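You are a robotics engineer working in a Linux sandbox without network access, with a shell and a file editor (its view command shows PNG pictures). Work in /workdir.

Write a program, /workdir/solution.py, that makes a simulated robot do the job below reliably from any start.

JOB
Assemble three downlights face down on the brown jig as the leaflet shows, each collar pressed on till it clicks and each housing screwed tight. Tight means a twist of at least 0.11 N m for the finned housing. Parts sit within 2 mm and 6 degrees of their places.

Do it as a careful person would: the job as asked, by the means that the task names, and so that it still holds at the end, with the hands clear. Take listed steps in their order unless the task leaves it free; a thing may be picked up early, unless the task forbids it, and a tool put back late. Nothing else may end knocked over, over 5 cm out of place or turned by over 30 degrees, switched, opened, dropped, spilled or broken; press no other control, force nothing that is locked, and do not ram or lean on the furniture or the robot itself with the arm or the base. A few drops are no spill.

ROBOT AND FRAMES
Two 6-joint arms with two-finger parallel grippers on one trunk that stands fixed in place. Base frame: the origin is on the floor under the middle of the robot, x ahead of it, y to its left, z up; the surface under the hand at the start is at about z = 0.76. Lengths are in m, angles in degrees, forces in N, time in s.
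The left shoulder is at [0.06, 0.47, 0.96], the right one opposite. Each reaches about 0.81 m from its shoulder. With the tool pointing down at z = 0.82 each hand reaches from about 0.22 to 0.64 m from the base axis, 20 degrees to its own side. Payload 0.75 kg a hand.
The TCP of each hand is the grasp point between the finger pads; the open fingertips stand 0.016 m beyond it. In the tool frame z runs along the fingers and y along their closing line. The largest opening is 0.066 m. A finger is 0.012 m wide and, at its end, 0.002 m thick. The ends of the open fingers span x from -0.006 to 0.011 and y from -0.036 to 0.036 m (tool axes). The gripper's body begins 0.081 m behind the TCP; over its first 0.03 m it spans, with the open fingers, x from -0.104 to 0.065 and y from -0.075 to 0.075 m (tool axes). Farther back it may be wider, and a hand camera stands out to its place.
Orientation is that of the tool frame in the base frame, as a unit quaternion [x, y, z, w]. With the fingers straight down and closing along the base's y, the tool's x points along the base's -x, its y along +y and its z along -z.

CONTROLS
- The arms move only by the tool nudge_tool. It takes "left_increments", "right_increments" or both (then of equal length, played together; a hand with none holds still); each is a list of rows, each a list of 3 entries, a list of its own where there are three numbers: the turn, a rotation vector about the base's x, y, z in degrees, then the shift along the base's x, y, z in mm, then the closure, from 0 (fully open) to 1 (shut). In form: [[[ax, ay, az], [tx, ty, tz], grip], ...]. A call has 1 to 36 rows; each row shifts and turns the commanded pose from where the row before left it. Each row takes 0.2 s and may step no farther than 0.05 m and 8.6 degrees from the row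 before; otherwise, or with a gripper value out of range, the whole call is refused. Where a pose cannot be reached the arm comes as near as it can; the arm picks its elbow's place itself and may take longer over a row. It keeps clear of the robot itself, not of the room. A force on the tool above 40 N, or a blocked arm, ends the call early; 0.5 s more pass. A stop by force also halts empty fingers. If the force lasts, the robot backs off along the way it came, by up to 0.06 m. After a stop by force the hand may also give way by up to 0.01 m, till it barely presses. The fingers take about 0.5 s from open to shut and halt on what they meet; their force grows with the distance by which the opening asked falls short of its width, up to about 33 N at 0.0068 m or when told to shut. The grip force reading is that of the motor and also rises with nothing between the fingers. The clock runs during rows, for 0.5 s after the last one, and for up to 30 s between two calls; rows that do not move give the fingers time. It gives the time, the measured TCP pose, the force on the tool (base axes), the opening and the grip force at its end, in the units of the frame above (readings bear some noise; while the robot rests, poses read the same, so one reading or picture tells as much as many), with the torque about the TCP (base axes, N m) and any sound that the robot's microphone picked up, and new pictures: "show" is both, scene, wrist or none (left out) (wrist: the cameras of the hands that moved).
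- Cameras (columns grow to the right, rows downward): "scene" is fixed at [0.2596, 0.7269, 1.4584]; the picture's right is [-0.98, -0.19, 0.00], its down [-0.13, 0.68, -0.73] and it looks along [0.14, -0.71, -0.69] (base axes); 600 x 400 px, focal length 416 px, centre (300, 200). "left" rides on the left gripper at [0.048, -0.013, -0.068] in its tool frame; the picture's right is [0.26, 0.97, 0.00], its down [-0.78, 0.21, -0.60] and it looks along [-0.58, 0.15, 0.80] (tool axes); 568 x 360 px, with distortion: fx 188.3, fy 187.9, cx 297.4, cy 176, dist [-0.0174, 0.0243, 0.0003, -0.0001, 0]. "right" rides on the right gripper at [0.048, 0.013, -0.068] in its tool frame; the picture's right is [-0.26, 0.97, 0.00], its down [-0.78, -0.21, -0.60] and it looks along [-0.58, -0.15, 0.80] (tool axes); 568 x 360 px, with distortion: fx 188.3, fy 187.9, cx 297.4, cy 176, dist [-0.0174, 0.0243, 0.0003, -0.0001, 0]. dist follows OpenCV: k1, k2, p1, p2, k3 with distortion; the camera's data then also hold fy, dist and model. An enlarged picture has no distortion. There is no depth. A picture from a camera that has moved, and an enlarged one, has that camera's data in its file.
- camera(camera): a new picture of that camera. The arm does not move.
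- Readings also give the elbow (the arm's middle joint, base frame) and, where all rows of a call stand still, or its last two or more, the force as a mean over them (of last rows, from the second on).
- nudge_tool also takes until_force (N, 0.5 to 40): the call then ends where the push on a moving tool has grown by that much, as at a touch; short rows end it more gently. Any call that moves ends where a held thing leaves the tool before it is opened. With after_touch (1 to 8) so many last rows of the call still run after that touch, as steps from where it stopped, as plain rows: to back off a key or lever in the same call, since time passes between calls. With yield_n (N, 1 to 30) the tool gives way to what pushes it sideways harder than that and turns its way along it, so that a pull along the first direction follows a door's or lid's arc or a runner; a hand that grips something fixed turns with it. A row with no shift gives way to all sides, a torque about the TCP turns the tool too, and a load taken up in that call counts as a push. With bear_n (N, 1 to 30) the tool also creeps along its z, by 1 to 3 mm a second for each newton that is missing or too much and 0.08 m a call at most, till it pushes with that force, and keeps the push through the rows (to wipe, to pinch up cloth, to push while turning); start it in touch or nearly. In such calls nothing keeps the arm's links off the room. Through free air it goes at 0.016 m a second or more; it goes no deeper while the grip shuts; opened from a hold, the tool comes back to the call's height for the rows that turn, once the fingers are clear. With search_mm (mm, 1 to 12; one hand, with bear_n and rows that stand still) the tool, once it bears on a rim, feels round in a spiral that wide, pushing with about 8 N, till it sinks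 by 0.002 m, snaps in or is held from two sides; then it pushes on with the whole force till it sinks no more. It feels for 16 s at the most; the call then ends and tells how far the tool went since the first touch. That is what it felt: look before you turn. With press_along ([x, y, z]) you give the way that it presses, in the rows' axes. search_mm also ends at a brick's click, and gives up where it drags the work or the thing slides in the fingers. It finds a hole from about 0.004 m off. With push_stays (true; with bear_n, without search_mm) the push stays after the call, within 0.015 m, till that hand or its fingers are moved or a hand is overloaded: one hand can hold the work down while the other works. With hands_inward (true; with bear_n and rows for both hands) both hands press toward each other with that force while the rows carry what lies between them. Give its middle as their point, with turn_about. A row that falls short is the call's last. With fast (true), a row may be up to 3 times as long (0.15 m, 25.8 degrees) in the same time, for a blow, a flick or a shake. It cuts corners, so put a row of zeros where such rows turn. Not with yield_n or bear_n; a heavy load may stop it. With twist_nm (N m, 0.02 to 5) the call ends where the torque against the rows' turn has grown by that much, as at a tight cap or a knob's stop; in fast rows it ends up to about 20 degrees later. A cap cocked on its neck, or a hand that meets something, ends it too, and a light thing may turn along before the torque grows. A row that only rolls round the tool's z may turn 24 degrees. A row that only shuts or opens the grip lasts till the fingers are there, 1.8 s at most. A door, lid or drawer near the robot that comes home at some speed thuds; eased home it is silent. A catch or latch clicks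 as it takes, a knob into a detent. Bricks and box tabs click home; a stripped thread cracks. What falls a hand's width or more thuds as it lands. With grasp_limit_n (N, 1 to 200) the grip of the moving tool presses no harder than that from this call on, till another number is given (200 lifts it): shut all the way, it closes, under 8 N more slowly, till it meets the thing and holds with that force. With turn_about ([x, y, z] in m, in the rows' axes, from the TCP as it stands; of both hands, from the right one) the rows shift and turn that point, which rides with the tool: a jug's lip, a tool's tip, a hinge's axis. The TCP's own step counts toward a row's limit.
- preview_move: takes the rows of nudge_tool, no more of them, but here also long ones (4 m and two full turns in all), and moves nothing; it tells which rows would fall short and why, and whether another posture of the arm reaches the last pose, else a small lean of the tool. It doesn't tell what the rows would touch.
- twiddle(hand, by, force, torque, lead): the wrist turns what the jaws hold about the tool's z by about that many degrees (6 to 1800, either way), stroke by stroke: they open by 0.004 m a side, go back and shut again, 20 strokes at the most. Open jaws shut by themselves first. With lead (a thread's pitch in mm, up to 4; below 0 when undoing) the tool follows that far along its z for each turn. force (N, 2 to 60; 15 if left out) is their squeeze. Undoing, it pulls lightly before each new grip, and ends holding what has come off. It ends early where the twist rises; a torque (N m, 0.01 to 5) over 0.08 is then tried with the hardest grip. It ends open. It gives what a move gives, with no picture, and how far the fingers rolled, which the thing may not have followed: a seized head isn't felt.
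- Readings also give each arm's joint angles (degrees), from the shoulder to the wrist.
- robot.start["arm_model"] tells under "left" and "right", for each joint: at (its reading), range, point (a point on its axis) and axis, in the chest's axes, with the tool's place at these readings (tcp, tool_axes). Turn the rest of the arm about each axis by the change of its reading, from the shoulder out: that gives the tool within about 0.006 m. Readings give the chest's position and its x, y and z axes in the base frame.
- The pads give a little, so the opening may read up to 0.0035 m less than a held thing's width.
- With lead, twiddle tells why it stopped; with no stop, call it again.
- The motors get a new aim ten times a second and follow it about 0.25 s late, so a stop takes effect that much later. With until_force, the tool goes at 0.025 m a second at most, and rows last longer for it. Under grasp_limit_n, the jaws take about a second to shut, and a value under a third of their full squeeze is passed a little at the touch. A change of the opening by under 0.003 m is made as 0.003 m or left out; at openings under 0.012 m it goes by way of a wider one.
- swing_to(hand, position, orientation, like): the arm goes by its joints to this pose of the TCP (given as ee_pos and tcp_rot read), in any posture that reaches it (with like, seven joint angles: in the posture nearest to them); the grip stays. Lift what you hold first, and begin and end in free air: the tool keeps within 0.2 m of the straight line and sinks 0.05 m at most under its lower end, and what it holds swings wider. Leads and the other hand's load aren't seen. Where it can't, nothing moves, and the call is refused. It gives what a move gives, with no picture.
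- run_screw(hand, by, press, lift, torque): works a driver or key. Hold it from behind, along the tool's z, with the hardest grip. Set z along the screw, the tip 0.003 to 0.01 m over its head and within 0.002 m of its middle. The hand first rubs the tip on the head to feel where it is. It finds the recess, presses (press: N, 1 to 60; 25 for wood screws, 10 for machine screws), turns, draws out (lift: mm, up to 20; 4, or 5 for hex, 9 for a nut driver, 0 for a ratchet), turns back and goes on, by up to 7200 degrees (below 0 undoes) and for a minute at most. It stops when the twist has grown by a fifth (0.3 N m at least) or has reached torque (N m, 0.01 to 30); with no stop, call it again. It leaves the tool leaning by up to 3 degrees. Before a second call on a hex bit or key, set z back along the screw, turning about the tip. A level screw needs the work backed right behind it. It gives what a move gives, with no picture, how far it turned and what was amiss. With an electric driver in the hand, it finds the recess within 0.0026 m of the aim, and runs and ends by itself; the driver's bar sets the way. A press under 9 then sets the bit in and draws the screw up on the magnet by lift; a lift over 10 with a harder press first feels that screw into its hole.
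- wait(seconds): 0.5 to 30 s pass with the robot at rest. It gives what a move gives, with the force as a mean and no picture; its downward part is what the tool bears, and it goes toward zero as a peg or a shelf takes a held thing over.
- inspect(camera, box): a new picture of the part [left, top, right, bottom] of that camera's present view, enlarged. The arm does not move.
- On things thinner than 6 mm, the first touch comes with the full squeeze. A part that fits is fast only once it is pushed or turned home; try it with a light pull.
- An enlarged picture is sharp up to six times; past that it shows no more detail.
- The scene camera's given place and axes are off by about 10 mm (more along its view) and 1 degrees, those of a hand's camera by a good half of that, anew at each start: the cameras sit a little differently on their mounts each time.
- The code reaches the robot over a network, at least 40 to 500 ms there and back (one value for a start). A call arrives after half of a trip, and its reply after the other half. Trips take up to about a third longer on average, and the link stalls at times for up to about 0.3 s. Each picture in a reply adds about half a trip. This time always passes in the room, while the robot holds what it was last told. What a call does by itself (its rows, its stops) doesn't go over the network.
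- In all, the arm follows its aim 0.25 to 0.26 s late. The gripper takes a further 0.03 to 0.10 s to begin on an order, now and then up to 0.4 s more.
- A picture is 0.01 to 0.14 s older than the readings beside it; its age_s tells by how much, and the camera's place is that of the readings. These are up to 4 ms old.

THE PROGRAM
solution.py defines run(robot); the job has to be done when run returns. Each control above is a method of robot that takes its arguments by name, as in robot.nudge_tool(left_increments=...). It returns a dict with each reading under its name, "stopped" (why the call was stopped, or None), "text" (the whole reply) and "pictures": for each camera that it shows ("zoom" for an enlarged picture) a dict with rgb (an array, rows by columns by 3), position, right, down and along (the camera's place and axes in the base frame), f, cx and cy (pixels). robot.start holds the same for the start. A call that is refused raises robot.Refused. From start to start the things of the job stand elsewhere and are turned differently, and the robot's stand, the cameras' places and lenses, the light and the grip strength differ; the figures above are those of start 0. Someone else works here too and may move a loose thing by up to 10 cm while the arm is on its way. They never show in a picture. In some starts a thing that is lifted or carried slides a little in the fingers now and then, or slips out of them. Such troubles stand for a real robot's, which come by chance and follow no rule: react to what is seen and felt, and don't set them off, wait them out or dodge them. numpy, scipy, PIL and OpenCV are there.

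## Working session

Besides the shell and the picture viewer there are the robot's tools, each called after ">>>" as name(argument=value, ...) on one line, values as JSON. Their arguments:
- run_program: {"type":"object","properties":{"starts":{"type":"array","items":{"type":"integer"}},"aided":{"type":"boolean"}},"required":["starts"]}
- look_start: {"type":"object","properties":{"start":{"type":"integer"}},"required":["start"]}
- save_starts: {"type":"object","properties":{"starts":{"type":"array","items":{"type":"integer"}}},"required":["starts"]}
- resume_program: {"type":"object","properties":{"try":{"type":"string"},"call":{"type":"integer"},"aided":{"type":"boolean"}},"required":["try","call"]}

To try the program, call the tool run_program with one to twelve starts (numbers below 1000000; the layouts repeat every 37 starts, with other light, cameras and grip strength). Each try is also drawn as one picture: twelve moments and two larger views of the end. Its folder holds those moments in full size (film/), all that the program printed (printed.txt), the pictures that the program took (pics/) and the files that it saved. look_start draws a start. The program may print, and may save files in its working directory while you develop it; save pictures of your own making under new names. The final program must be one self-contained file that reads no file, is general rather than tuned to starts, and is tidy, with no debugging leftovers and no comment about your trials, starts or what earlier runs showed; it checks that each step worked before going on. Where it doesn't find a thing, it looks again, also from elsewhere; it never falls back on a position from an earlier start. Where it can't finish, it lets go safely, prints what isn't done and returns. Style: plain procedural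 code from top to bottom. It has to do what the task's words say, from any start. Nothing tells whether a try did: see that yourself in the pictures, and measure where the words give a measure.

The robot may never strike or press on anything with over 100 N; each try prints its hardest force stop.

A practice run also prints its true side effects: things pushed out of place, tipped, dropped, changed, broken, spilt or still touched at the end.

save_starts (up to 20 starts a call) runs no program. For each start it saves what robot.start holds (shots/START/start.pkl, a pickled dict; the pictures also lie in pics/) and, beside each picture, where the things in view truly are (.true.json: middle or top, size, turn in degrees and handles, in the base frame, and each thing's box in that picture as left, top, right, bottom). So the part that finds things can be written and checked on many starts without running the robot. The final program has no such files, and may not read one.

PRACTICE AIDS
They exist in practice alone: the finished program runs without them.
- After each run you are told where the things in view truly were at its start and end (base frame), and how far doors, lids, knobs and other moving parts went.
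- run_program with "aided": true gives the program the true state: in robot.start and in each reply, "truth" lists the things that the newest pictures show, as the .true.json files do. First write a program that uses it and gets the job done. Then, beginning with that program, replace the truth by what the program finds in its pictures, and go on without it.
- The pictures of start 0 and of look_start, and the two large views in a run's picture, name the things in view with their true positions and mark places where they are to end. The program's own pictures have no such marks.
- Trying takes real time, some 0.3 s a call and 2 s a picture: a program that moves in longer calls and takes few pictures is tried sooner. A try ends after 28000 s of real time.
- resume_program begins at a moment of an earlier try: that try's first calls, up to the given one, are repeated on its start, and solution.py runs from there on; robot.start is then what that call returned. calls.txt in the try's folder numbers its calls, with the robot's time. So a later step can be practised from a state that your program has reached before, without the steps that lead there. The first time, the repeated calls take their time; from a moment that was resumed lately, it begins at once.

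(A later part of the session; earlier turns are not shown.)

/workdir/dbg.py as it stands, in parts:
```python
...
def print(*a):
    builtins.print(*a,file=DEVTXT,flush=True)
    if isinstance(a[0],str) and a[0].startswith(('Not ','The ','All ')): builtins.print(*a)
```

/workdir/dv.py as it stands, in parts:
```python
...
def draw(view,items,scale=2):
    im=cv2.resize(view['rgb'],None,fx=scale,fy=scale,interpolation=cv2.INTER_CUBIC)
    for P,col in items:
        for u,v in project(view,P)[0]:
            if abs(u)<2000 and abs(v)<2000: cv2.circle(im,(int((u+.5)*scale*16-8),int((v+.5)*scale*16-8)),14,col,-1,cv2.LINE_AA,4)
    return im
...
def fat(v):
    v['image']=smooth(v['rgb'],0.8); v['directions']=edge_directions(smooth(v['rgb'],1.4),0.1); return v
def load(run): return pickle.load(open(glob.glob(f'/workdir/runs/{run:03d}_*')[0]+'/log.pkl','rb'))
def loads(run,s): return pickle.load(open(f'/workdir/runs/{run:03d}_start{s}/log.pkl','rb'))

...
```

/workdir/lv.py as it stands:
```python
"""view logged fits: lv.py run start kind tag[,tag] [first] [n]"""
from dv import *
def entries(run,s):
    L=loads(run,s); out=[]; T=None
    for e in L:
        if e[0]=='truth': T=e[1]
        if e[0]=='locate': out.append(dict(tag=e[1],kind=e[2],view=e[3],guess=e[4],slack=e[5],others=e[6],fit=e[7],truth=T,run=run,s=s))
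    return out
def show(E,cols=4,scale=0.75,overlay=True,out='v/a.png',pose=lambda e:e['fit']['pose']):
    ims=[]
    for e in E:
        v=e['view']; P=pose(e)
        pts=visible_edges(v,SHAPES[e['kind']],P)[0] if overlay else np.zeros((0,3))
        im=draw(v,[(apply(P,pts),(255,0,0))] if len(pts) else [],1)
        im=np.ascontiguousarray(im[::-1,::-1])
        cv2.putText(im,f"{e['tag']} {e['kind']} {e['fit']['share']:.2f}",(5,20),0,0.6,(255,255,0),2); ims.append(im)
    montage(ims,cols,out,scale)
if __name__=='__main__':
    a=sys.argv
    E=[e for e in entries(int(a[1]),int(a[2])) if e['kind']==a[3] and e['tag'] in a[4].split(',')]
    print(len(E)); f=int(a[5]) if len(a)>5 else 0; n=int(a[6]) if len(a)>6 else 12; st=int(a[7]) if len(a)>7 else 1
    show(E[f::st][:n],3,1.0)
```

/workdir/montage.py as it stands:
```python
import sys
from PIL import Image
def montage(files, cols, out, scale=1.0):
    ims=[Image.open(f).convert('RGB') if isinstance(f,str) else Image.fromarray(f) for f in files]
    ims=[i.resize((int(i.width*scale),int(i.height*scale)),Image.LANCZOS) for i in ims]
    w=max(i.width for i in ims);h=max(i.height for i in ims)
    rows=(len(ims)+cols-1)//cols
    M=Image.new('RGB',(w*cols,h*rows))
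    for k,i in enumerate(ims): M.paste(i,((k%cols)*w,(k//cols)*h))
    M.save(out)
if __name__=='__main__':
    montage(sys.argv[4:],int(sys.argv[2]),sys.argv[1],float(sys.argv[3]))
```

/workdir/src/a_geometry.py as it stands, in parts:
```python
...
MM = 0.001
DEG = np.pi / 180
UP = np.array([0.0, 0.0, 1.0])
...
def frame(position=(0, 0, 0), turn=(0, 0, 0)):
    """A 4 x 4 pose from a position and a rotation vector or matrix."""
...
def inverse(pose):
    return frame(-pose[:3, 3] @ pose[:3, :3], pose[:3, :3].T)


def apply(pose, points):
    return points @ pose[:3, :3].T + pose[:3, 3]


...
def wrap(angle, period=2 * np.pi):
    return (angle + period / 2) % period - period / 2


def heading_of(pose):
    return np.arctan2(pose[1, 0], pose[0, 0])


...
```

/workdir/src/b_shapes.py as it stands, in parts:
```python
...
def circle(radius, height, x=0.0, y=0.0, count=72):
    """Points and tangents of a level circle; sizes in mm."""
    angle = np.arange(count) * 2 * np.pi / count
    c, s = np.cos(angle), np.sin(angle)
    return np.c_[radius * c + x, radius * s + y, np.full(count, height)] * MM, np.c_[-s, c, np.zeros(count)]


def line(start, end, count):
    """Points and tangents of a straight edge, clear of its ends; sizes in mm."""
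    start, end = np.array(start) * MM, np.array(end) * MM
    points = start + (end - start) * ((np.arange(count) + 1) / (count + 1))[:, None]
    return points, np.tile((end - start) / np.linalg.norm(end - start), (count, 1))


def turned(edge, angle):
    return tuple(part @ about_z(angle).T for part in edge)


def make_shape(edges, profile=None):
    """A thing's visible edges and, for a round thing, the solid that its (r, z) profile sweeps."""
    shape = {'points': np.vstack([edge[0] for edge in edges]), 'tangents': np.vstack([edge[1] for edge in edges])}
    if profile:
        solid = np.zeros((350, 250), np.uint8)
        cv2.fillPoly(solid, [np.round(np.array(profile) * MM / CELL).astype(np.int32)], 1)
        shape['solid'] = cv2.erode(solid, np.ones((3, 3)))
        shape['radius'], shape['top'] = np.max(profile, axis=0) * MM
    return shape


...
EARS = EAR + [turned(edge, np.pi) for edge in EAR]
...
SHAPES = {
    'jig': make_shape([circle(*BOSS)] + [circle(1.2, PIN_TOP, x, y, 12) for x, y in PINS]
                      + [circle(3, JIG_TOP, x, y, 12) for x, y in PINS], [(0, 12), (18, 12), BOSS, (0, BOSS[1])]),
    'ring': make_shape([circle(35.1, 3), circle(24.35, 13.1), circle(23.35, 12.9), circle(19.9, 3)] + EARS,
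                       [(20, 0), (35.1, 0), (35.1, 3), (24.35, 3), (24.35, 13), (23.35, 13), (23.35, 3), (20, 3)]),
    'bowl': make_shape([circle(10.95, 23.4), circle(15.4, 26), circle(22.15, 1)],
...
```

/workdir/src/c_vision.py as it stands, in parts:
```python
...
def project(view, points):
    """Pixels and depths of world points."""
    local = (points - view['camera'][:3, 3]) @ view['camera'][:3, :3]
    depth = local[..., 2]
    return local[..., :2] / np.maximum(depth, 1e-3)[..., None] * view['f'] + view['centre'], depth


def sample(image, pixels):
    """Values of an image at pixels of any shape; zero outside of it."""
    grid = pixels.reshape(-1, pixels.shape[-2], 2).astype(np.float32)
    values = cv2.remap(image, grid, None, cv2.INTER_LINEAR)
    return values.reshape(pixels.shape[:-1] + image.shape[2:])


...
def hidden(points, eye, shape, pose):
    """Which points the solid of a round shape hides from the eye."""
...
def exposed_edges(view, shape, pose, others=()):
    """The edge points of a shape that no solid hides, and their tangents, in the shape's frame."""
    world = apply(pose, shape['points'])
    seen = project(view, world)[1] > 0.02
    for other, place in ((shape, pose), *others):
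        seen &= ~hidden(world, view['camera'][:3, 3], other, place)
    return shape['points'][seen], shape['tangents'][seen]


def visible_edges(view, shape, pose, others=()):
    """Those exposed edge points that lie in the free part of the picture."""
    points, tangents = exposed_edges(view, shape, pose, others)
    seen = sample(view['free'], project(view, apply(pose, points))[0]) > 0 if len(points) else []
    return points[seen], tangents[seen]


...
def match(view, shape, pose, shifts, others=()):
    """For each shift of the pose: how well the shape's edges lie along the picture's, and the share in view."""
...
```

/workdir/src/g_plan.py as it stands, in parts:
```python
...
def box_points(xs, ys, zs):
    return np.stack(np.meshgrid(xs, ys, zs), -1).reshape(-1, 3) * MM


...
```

View /workdir/runs/036_start9/film.png

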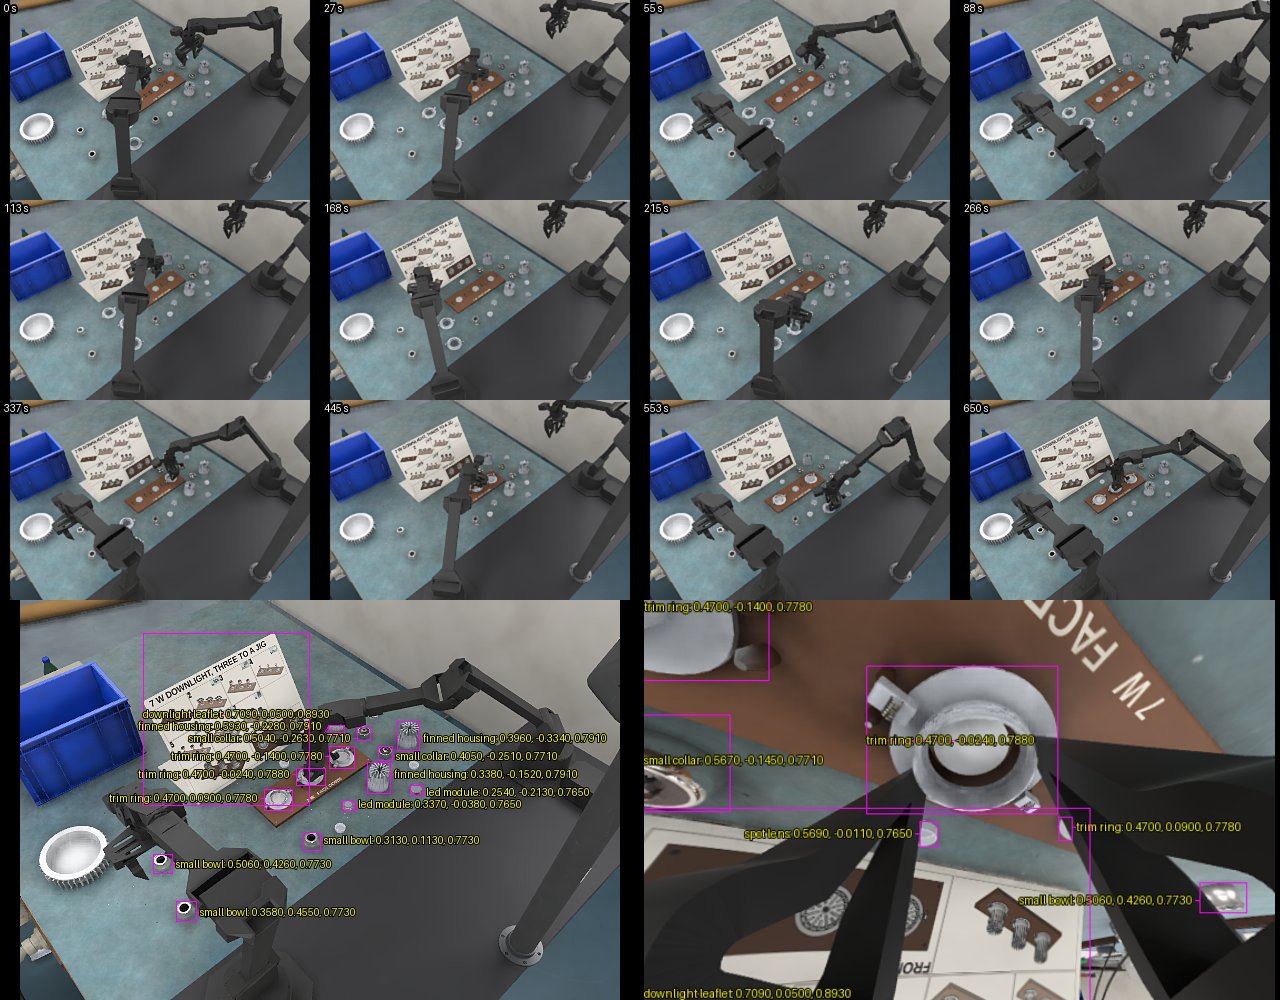

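```bash
cd /workdir; cat > r1.py <<'E'
from lv import *
import re
def things(T): return T['things'] if isinstance(T,dict) else T
out=[]
for d in sorted(glob.glob('runs/03[456]_start*/log.pkl')):
    run,s=map(int,re.findall(r'(\d+)_start(\d+)',d)[0])
    L=loads(run,s); W=L[-1][1]; b=np.mean([a['base'] for a in W['arms'].values()],0)
    T=None; row=[]
    for e in L:
        if e[0]=='truth': T=e[1]
        if e[0]=='locate' and e[2]=='ring' and e[1] in('fetch','held','after'):
            p=e[7]['pose']; c=[t for t in things(T) if t['name']=='trim ring' and np.hypot(*(np.array(t['centre'][:2])-(p[:3,3]-b)[:2]))<0.03]
            if not c: continue
            err=wrap(heading_of(p)-c[0]['yaw']*DEG,np.pi)/DEG
            row.append(f"{e[1][0]}{err:+.0f}")
            out.append(dict(run=run,s=s,tag=e[1],view=e[3],guess=e[4],slack=e[5],fit=e[7],yaw=c[0]['yaw'],kind='ring'))
    print(run,s,' '.join(row))
pickle.dump(out,open('rings.pkl','wb'))
E
python3 r1.py
```

```text
34 10 f-1 f-1 h-3 h-3 h-3 a-2 f+0 f+1 h+1 h+1 h+1 a+1 f+0 f+1 h+1 h-0 h-1 a-1
34 13 f-1 f-1 h-1 h-1 h-1 a-1 f+1 f+1 h-0 f-0 f-0 h+3 h+2 h+2 a+1 f+1 f+1 h+1 f+0 f+0 h+0 f+1 f+0 h+1 h+1 h-0 a-1
34 3 f-1 f-1 h-1 h-1 h-1 a-1 f+1 f+1 h+1 h+1 h+1 a+2 f-1 f-1 h-4 h-4 h-4 h-5 h-5 h-5 h-4 h-6 h-1 h-0 a-0
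34 7 f-0 f+0 h+0 h+1 h+1 a+1 f-0 f-0 h-1 h-1 h-1 a-1 f+1 f+1 h+1 f+1 f+1 h+1 h+1 h+1 a+1
35 0 f-0 f-0 h-1 h-1 h-1 h-1 a-1 f+0 f+0 h+1 f+1 f+1 h+0 h+1 h+0 a+1 f+1 f+1 h+1 f+1 f+0 h-0 h-0 h-0 h-1 a-1
35 17 f+2 f+1 h+1 h-1 h-1 a-1 f+1 f+1 h-0 f-1 f-1 h-1 h-1 h-1 a-1 f+1 f-0 h-0 f-1 f+1 h+1 h+1 h-0 h-0 h-1 h-1 h-0 a-1
35 5 f+1 f+1 h-1 h-1 h-1 a+0 f+0 f+0 h+1 f+1 f+1 h+1 h+1 h+1 a+1 f-1 f-1 h-1 f-1 f-1 h-1 h-1 h-0 a-1
35 6 f-0 f-0 h-1 h-1 h+1 a+0 f-0 f-0 h-0 f-1 f-1 h-1 h-1 h-0 a-1 f+0 f+0 h+1 f+1 f+1 h+0 h+1 h+1 a+1
36 11 f+1 f+1 h-1 h-1 h-1 a-1 f+1 f+1 h+1 h+1 h+1 a+1 f-1 f-1 h-1 f-0 f-0 h-1 h-1 h-1 a-1
36 2 f+1 f-1 h-0 h-0 h-0 a-0 f+1 f+0 h-1 f-1 f-1 h-1 h-1 h-1 a-1 f+0 f+1 h+1 f+1 f+1 h+1 h+1 h+1 a+0
36 4 f+1 f+1 h+1 h+1 h+1 a+1 f+1 f+1 h+1 f+0 f+0 h+1 h+1 h+1 a+1 f+1 f-0 h-1 h-1 h-1 a-1
36 8 f-1 f-1 h-1 h-1 h-1 a-1 f+1 f+1 h+1 f+1 f+1 h+1 h+1 h+1 a+1 f+0 f+0 h+0 f-1 f-1 h+0 h+1 h+1 a+1
```

```bash
cd /workdir; cat > r2.py <<'E'
from dv import *
E=pickle.load(open('rings.pkl','rb'))
F=[e for e in E if e['tag']=='fetch'][1::2]
ims=[]
for e in F[::4][:9]:
    v=e['view']; P=e['fit']['pose']
    pts=apply(P,make_shape(EARS)['points'])
    im=draw(v,[],1); ims.append(np.ascontiguousarray(im[::-1,::-1]))
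montage(ims,3,'v/a.png',1.1)
E
python3 r2.py
```

```text
(no output)
```

View /workdir/v/a.png

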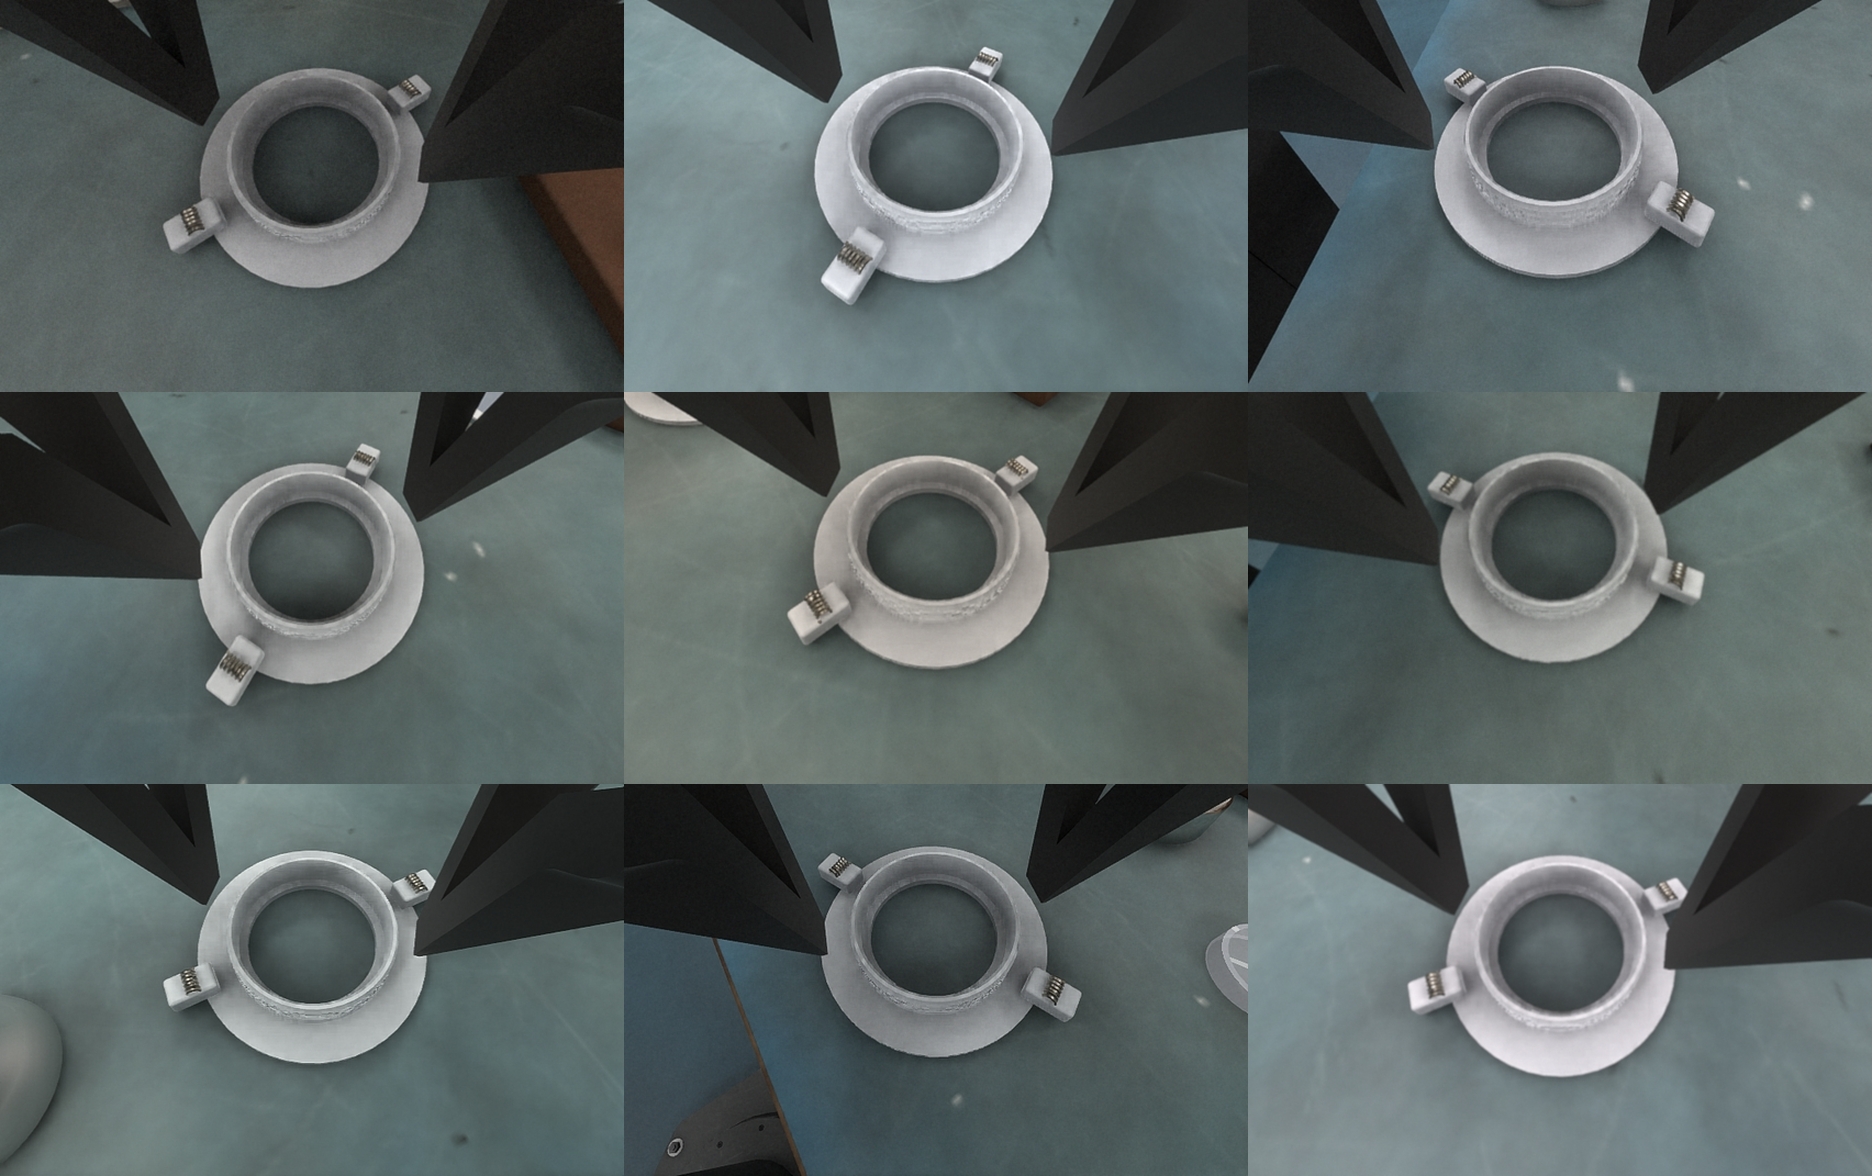

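```bash
cd /workdir; cat > r3.py <<'E'
from dv import *
E=pickle.load(open('rings.pkl','rb'))
F=[e for e in E if e['tag']=='fetch'][1::2]
# rectified ear views at z=9.5, grouped by viewing direction
xs=np.arange(22,50,0.1); ys=np.arange(-10,10,0.1)
G=np.stack(np.meshgrid(xs,ys),-1)
items=[]
for e in F:
    v=e['view']; P=e['fit']['pose']
    for k in (0,1):
        Q=P@frame(turn=(wrap(e['yaw']*DEG-heading_of(P),np.pi)+k*np.pi)*UP)
        eye=apply(inverse(Q),v['camera'][:3,3])/MM-[38,0,9]
        pts=np.dstack([G,np.full(G.shape[:2],9.5)])*MM
        px=project(v,apply(Q,pts))[0]
        im=sample(v['rgb'],px).copy()
        for x in (30,35,40,45): cv2.line(im,(int((x-22)*10),0),(int((x-22)*10),12),(255,0,0),1)
        for y in (-5,0,5): cv2.line(im,(0,int((y+10)*10)),(12,int((y+10)*10)),(255,0,0),1)
        cv2.putText(im,f"{eye[0]/eye[2]:.2f} {eye[1]/eye[2]:.2f}",(5,195),0,0.5,(255,255,0),1)
        items.append((np.arctan2(eye[1],eye[0]),np.hypot(*eye[:2])/eye[2],im))
items.sort(key=lambda i:i[1])
n=len(items); sel=[items[i] for i in np.linspace(0,n-1,24).astype(int)]
montage([i[2] for i in sel],6,'v/a.png',1.0)
E
python3 r3.py
```

```text
(no output)
```

View /workdir/v/a.png

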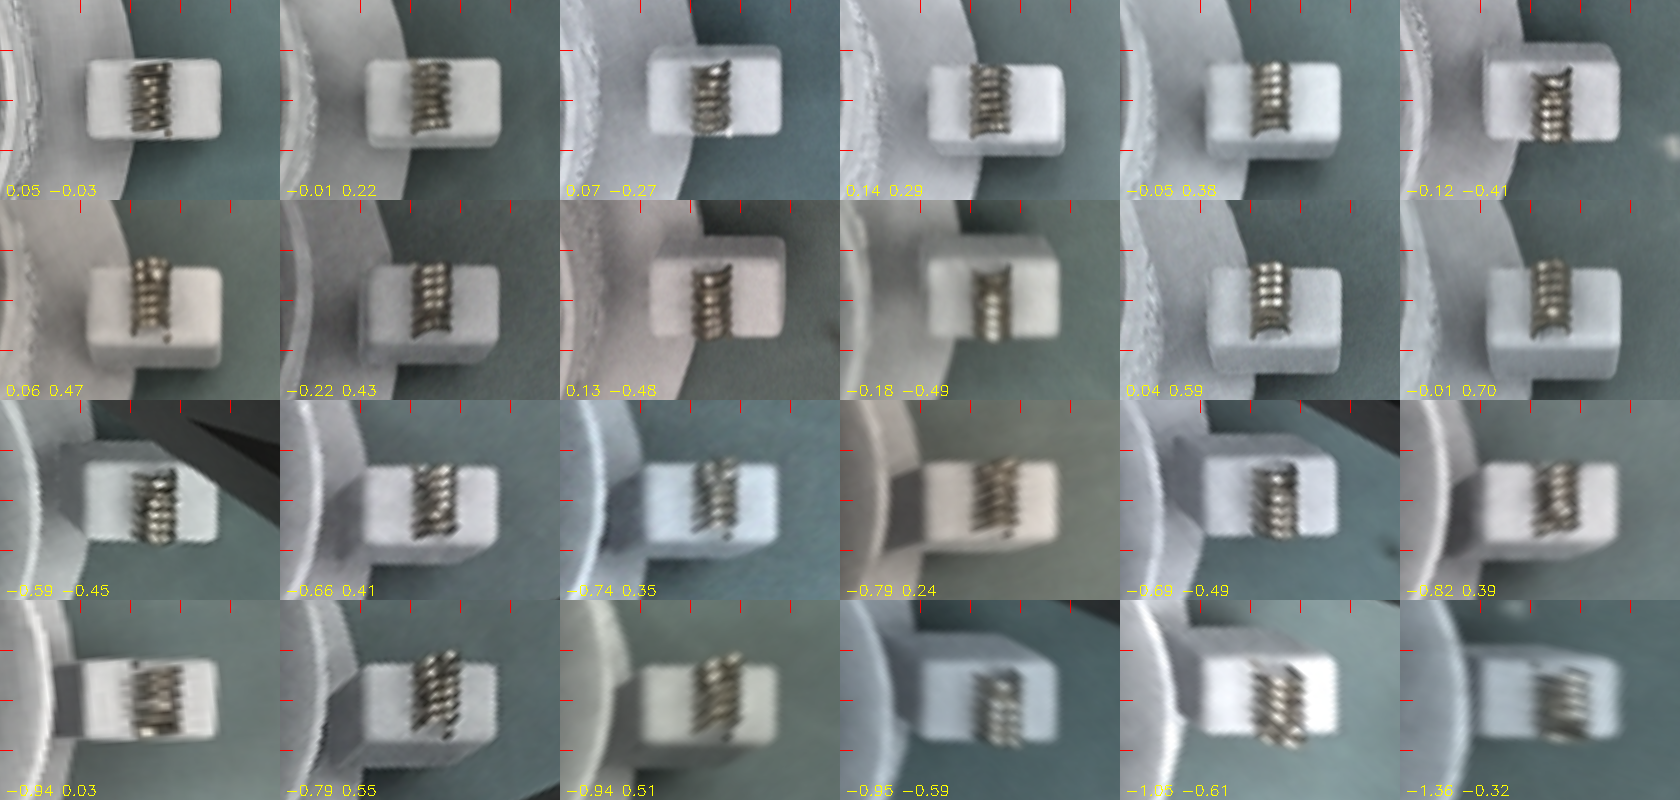

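```bash
cd /workdir; cp -r src old/src_036; python3 - <<'E'
import re
p='src/b_shapes.py'; s=open(p).read()
s=s.replace('''    """Points and tangents of a level circle; sizes in mm."""
    angle = np.arange(count) * 2 * np.pi / count
    c, s = np.cos(angle), np.sin(angle)
    return np.c_[radius * c + x, radius * s + y, np.full(count, height)] * MM, np.c_[-s, c, np.zeros(count)]
''','''    """A level circle as an edge: its points, its tangents, and the side it is seen from. Sizes are in mm."""
    angle = np.arange(count) * 2 * np.pi / count
    c, s = np.cos(angle), np.sin(angle)
    points = np.c_[radius * c + x, radius * s + y, np.full(count, height)] * MM
    return points, np.c_[-s, c, np.zeros(count)], np.zeros((count, 3))
''')
s=s.replace('''def line(start, end, count):
    """Points and tangents of a straight edge, clear of its ends; sizes in mm."""''','''def line(start, end, count, seen_from=(0, 0, 0)):
    """A straight edge, clear of its ends, which may show from one side only. Sizes are in mm."""''')
s=s.replace('''    return points, np.tile((end - start) / np.linalg.norm(end - start), (count, 1))
''','''    return points, np.tile((end - start) / np.linalg.norm(end - start), (count, 1)), np.tile(seen_from, (count, 1))
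''')
s=s.replace('''    shape = {'points': np.vstack([edge[0] for edge in edges]), 'tangents': np.vstack([edge[1] for edge in edges])}
''','''    shape = dict(zip(('points', 'tangents', 'seen from'), map(np.vstack, zip(*edges))))
''')
a=s.index('EAR = ['); b=s.index('EARS = ')
s=s[:a]+'''EAR = [line((43.9, -4, 8.7), (43.9, 4, 8.7), 5)] + [
    line((35, 4 * side, height), (44, 4 * side, height), 8, (0, toward * side, 0))
    for side in (-1, 1) for height, toward in ((3.6, 1), (8.7, -1))]
'''+s[b:]
open(p,'w').write(s)
p='src/c_vision.py'; s=open(p).read()
s=s.replace('''    world = apply(pose, shape['points'])
    seen = project(view, world)[1] > 0.02
    for other, place in ((shape, pose), *others):
        seen &= ~hidden(world, view['camera'][:3, 3], other, place)
''','''    world, eye = apply(pose, shape['points']), view['camera'][:3, 3]
    seen = (project(view, world)[1] > 0.02) & (((eye - world) @ pose[:3, :3] * shape['seen from']).sum(1) >= 0)
    for other, place in ((shape, pose), *others):
        seen &= ~hidden(world, eye, other, place)
''')
open(p,'w').write(s)
E
cat > r4.py <<'E'
from dv import *
E=pickle.load(open('rings.pkl','rb'))
ears=make_shape(EARS); H=np.arange(-90,90,1.5)*DEG
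def edge_score(v,P):
    return np.array([np.prod(match(v,ears,P@frame(turn=h*UP),np.zeros((1,3)))) for h in H])
def patch(x0,x1,z): return box_points(np.linspace(x0,x1,3),np.linspace(-3,3,7),[z])
OUT,COIL,INN=patch(41,43,8.9),patch(36,38,11.5),patch(32,33.5,8.9)
def bright_score(v,P):
    white=np.log(v['rgb'].min(2).astype(np.float32)+8)
    tot=0; 
    for k in (0,np.pi):
        vals=[]; ok=1
        for pts in (OUT,COIL,INN):
            W=np.array([apply(P@frame(turn=(h+k)*UP),pts) for h in H]); px=project(v,W)[0]
            vals.append(sample(white,px).mean(1)); ok=ok*(sample(v['free'],px).min(1))
        tot=tot+ok*(np.minimum(vals[0],vals[2])-vals[1])
    return tot
res=[]
for e in E:
    v=fat(dict(e['view'])); P=e['fit']['pose']; P=P@frame(turn=wrap(e['yaw']*DEG-heading_of(P),np.pi)*UP)
    row=[]
    a,b=edge_score(v,P),bright_score(v,P)
    for sc in (a,b,a+b):
        near=np.abs(H)<3.1*DEG; far=np.abs(H)>7*DEG
        row+=[H[sc.argmax()]/DEG,sc[near].max(),sc[far].max()]
    res.append(row)
res=np.array(res); tags=np.array([e['tag'] for e in E])
for i,n in enumerate(('edge','bright','sum')):
    for t in ('fetch','held','after'):
        r=res[tags==t,3*i:3*i+3]
        print(n,t,len(r),'bad',(np.abs(r[:,0])>3.1).sum(),'sd',r[np.abs(r[:,0])<=3.1,0].std().round(2),'true',np.percentile(r[:,1],[0,5,50]),'false',np.percentile(r[:,2],[50,95,100]),'margin',np.percentile(r[:,1]-r[:,2],[0,2,10,50]))
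E
python3 r4.py
```

```text
edge fetch 108 bad 0 sd 0.0 true [0.409 0.588 0.745] false [0.164 0.266 0.339] margin [0.294 0.387 0.472 0.585]
edge held 139 bad 6 sd 0.32 true [-0.015  0.271  0.572] false [0.177 0.299 0.34 ] margin [-0.187 -0.032  0.126  0.376]
edge after 36 bad 0 sd 0.25 true [0.345 0.43  0.562] false [0.194 0.316 0.356] margin [0.173 0.191 0.258 0.391]
bright fetch 108 bad 1 sd 0.82 true [0.749 0.951 1.224] false [0.372 0.587 0.859] margin [0.391 0.533 0.711 0.861]
bright held 139 bad 9 sd 1.36 true [-1.129  0.508  0.989] false [0.29  0.608 0.765] margin [-1.368 -0.136  0.227  0.619]
bright after 36 bad 0 sd 1.2 true [0.728 0.819 1.255] false [0.433 0.594 0.702] margin [0.397 0.433 0.481 0.82 ]
sum fetch 108 bad 0 sd 0.38 true [1.229 1.511 2.005] false [0.291 0.497 0.769] margin [0.84  0.94  1.351 1.719]
sum held 139 bad 4 sd 0.64 true [-1.017  0.791  1.544] false [0.327 0.679 0.759] margin [-1.271 -0.051  0.451  1.103]
sum after 36 bad 0 sd 0.25 true [1.086 1.18  1.852] false [0.473 0.669 0.789] margin [0.694 0.789 0.916 1.33 ]
```

```bash
cd /workdir; cat >> r4.py <<'E'
bad=[i for i in np.argsort(res[:,1]-res[:,2])[:12]]
ims=[]
for i in bad:
    e=E[i]; v=e['view']; P=e['fit']['pose']; P=P@frame(turn=wrap(e['yaw']*DEG-heading_of(P),np.pi)*UP)
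    im=draw(v,[(apply(P,visible_edges(v,SHAPES['ring'],P)[0]),(255,0,0))],1); im[v['free']==0,2]=120
    im=np.ascontiguousarray(im[::-1,::-1]); cv2.putText(im,f"{e['run']}/{e['s']} {res[i,:3].round(2)}",(5,20),0,0.6,(255,255,0),2); ims.append(im)
montage(ims,4,'v/a.png',0.8)
E
python3 r4.py >/dev/null
```

```text
(no output)
```

View /workdir/v/a.png

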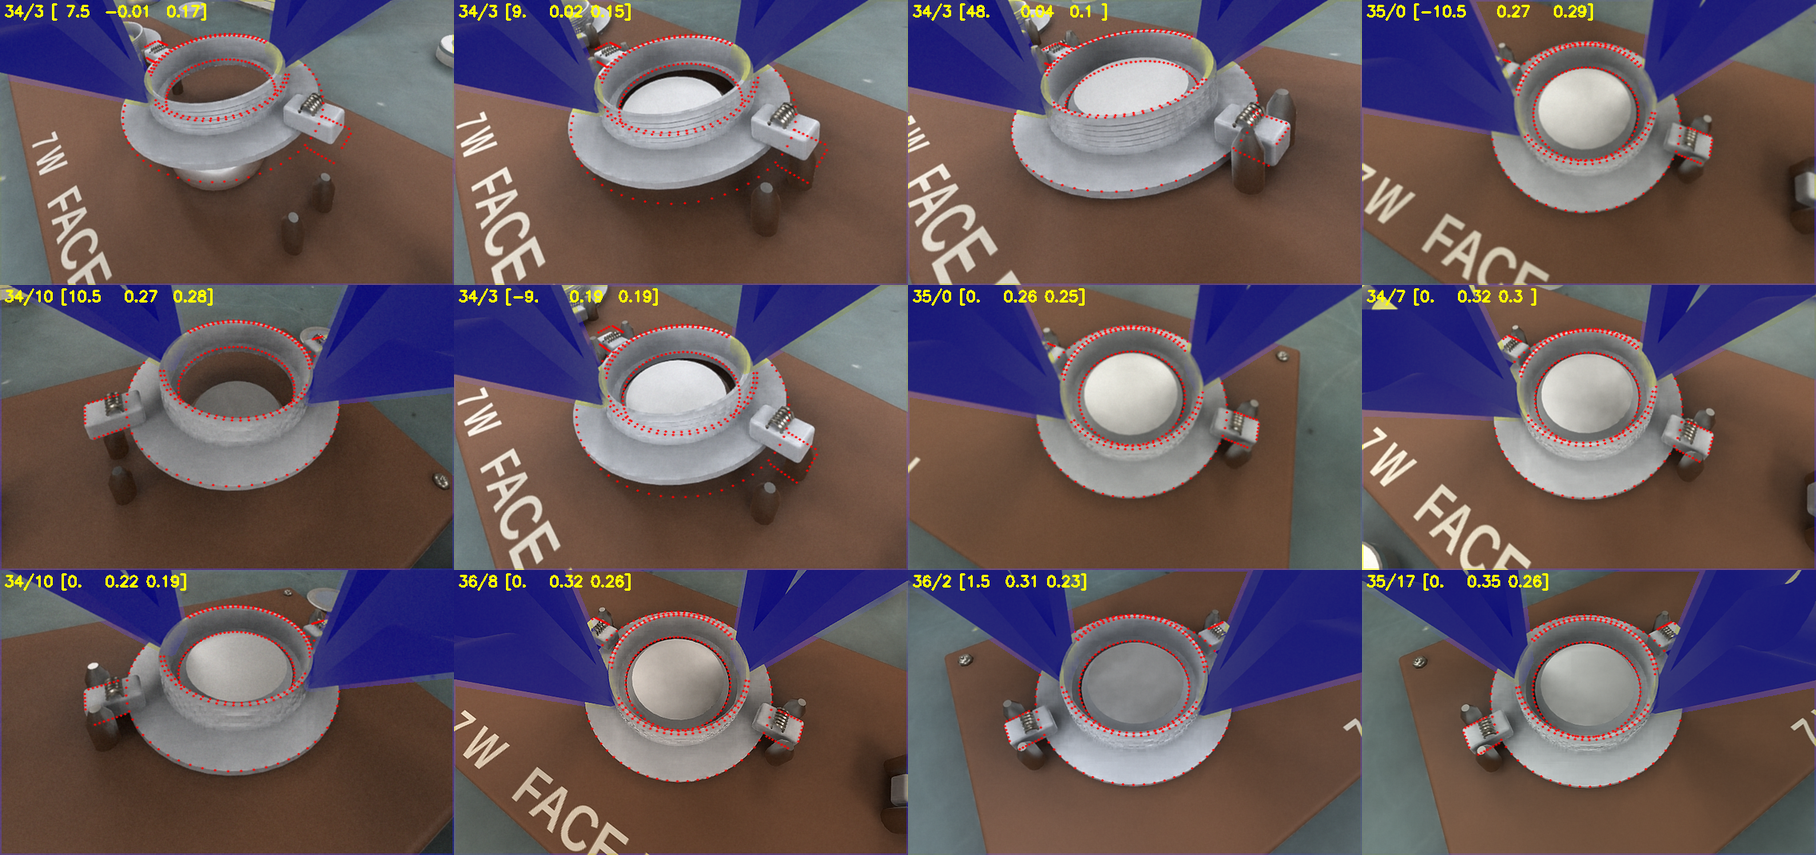

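```bash
cd /workdir; cat > r5.py <<'E'
from dv import *
E=[e for e in pickle.load(open('rings.pkl','rb')) if e['fit']['share']>0.52]
H=np.arange(-90,90,1.5)*DEG+0.4*DEG
def sides(x0,n,both=False): return [line((x0,4*s,h),(44,4*s,h),n,(0,0 if both and h>5 else t*s,0)) for s in(-1,1) for h,t in((3.6,1),(8.7,-1))]
end=[line((43.9,-4,8.7),(43.9,4,8.7),5)]; inner=[line((30.9,-4,8.7),(30.9,4,8.7),5)]
coil=[line((39,-3.5,10.3),(39,3.5,10.3),5)]; coil2=[line((35.1,-3.5,10.3),(35.1,3.5,10.3),5)]
V={'base':end+sides(35,8),'long':end+sides(31,10),'inner':end+inner+sides(31,10),'coil':end+inner+coil+sides(31,10),'coil2':end+inner+coil+coil2+sides(31,10),'both':end+inner+coil+coil2+sides(31,8,True),'short':end+inner+coil+coil2+sides(38,5)}
V={k:make_shape(v+[turned(e,np.pi) for e in v]) for k,v in V.items()}
res={k:[] for k in V}
for e in E:
    v=fat(dict(e['view'])); P=e['fit']['pose']; P=P@frame(turn=wrap(e['yaw']*DEG-heading_of(P),np.pi)*UP)
    for k,sh in V.items():
        sc=np.array([np.prod(match(v,sh,P@frame(turn=h*UP),np.zeros((1,3)))) for h in H])
        res[k].append([H[sc.argmax()]/DEG,sc[np.abs(H)<3.1*DEG].max(),sc[np.abs(H)>6*DEG].max()])
tags=np.array([e['tag'] for e in E])
for k in V:
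    for t in ('fetch','held','after'):
        r=np.array(res[k])[tags==t]
        print(k,t,len(r),'bad',(np.abs(r[:,0])>3.1).sum(),'rms',np.sqrt(np.mean(r[np.abs(r[:,0])<=3.1,0]**2)).round(2),'margin',np.percentile(r[:,1]-r[:,2],[0,2,10,50]))
E
python3 r5.py
```

```text
base fetch 108 bad 0 rms 0.59 margin [0.347 0.395 0.467 0.561]
base held 135 bad 4 rms 0.53 margin [-0.059 -0.004  0.161  0.371]
base after 36 bad 0 rms 0.53 margin [0.13  0.162 0.253 0.374]
long fetch 108 bad 0 rms 0.59 margin [0.386 0.424 0.472 0.571]
long held 135 bad 1 rms 0.46 margin [-0.07   0.116  0.221  0.409]
long after 36 bad 0 rms 0.5 margin [0.252 0.272 0.326 0.447]
inner fetch 108 bad 0 rms 0.6 margin [0.379 0.464 0.498 0.585]
inner held 135 bad 0 rms 0.45 margin [0.019 0.154 0.255 0.436]
inner after 36 bad 0 rms 0.5 margin [0.256 0.283 0.379 0.463]
coil fetch 108 bad 0 rms 0.59 margin [0.443 0.508 0.557 0.625]
coil held 135 bad 0 rms 0.46 margin [0.055 0.216 0.299 0.482]
coil after 36 bad 0 rms 0.5 margin [0.351 0.364 0.446 0.545]
coil2 fetch 108 bad 0 rms 0.6 margin [0.465 0.522 0.547 0.622]
coil2 held 135 bad 0 rms 0.46 margin [0.133 0.272 0.327 0.499]
coil2 after 36 bad 0 rms 0.5 margin [0.386 0.413 0.471 0.548]
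both fetch 108 bad 0 rms 0.57 margin [0.538 0.561 0.603 0.667]
both held 135 bad 0 rms 0.45 margin [0.25  0.271 0.346 0.556]
both after 36 bad 0 rms 0.58 margin [0.449 0.488 0.52  0.583]
short fetch 108 bad 0 rms 0.58 margin [0.484 0.527 0.565 0.618]
short held 135 bad 0 rms 0.54 margin [0.195 0.252 0.333 0.51 ]
short after 36 bad 0 rms 0.53 margin [0.396 0.414 0.43  0.483]
```

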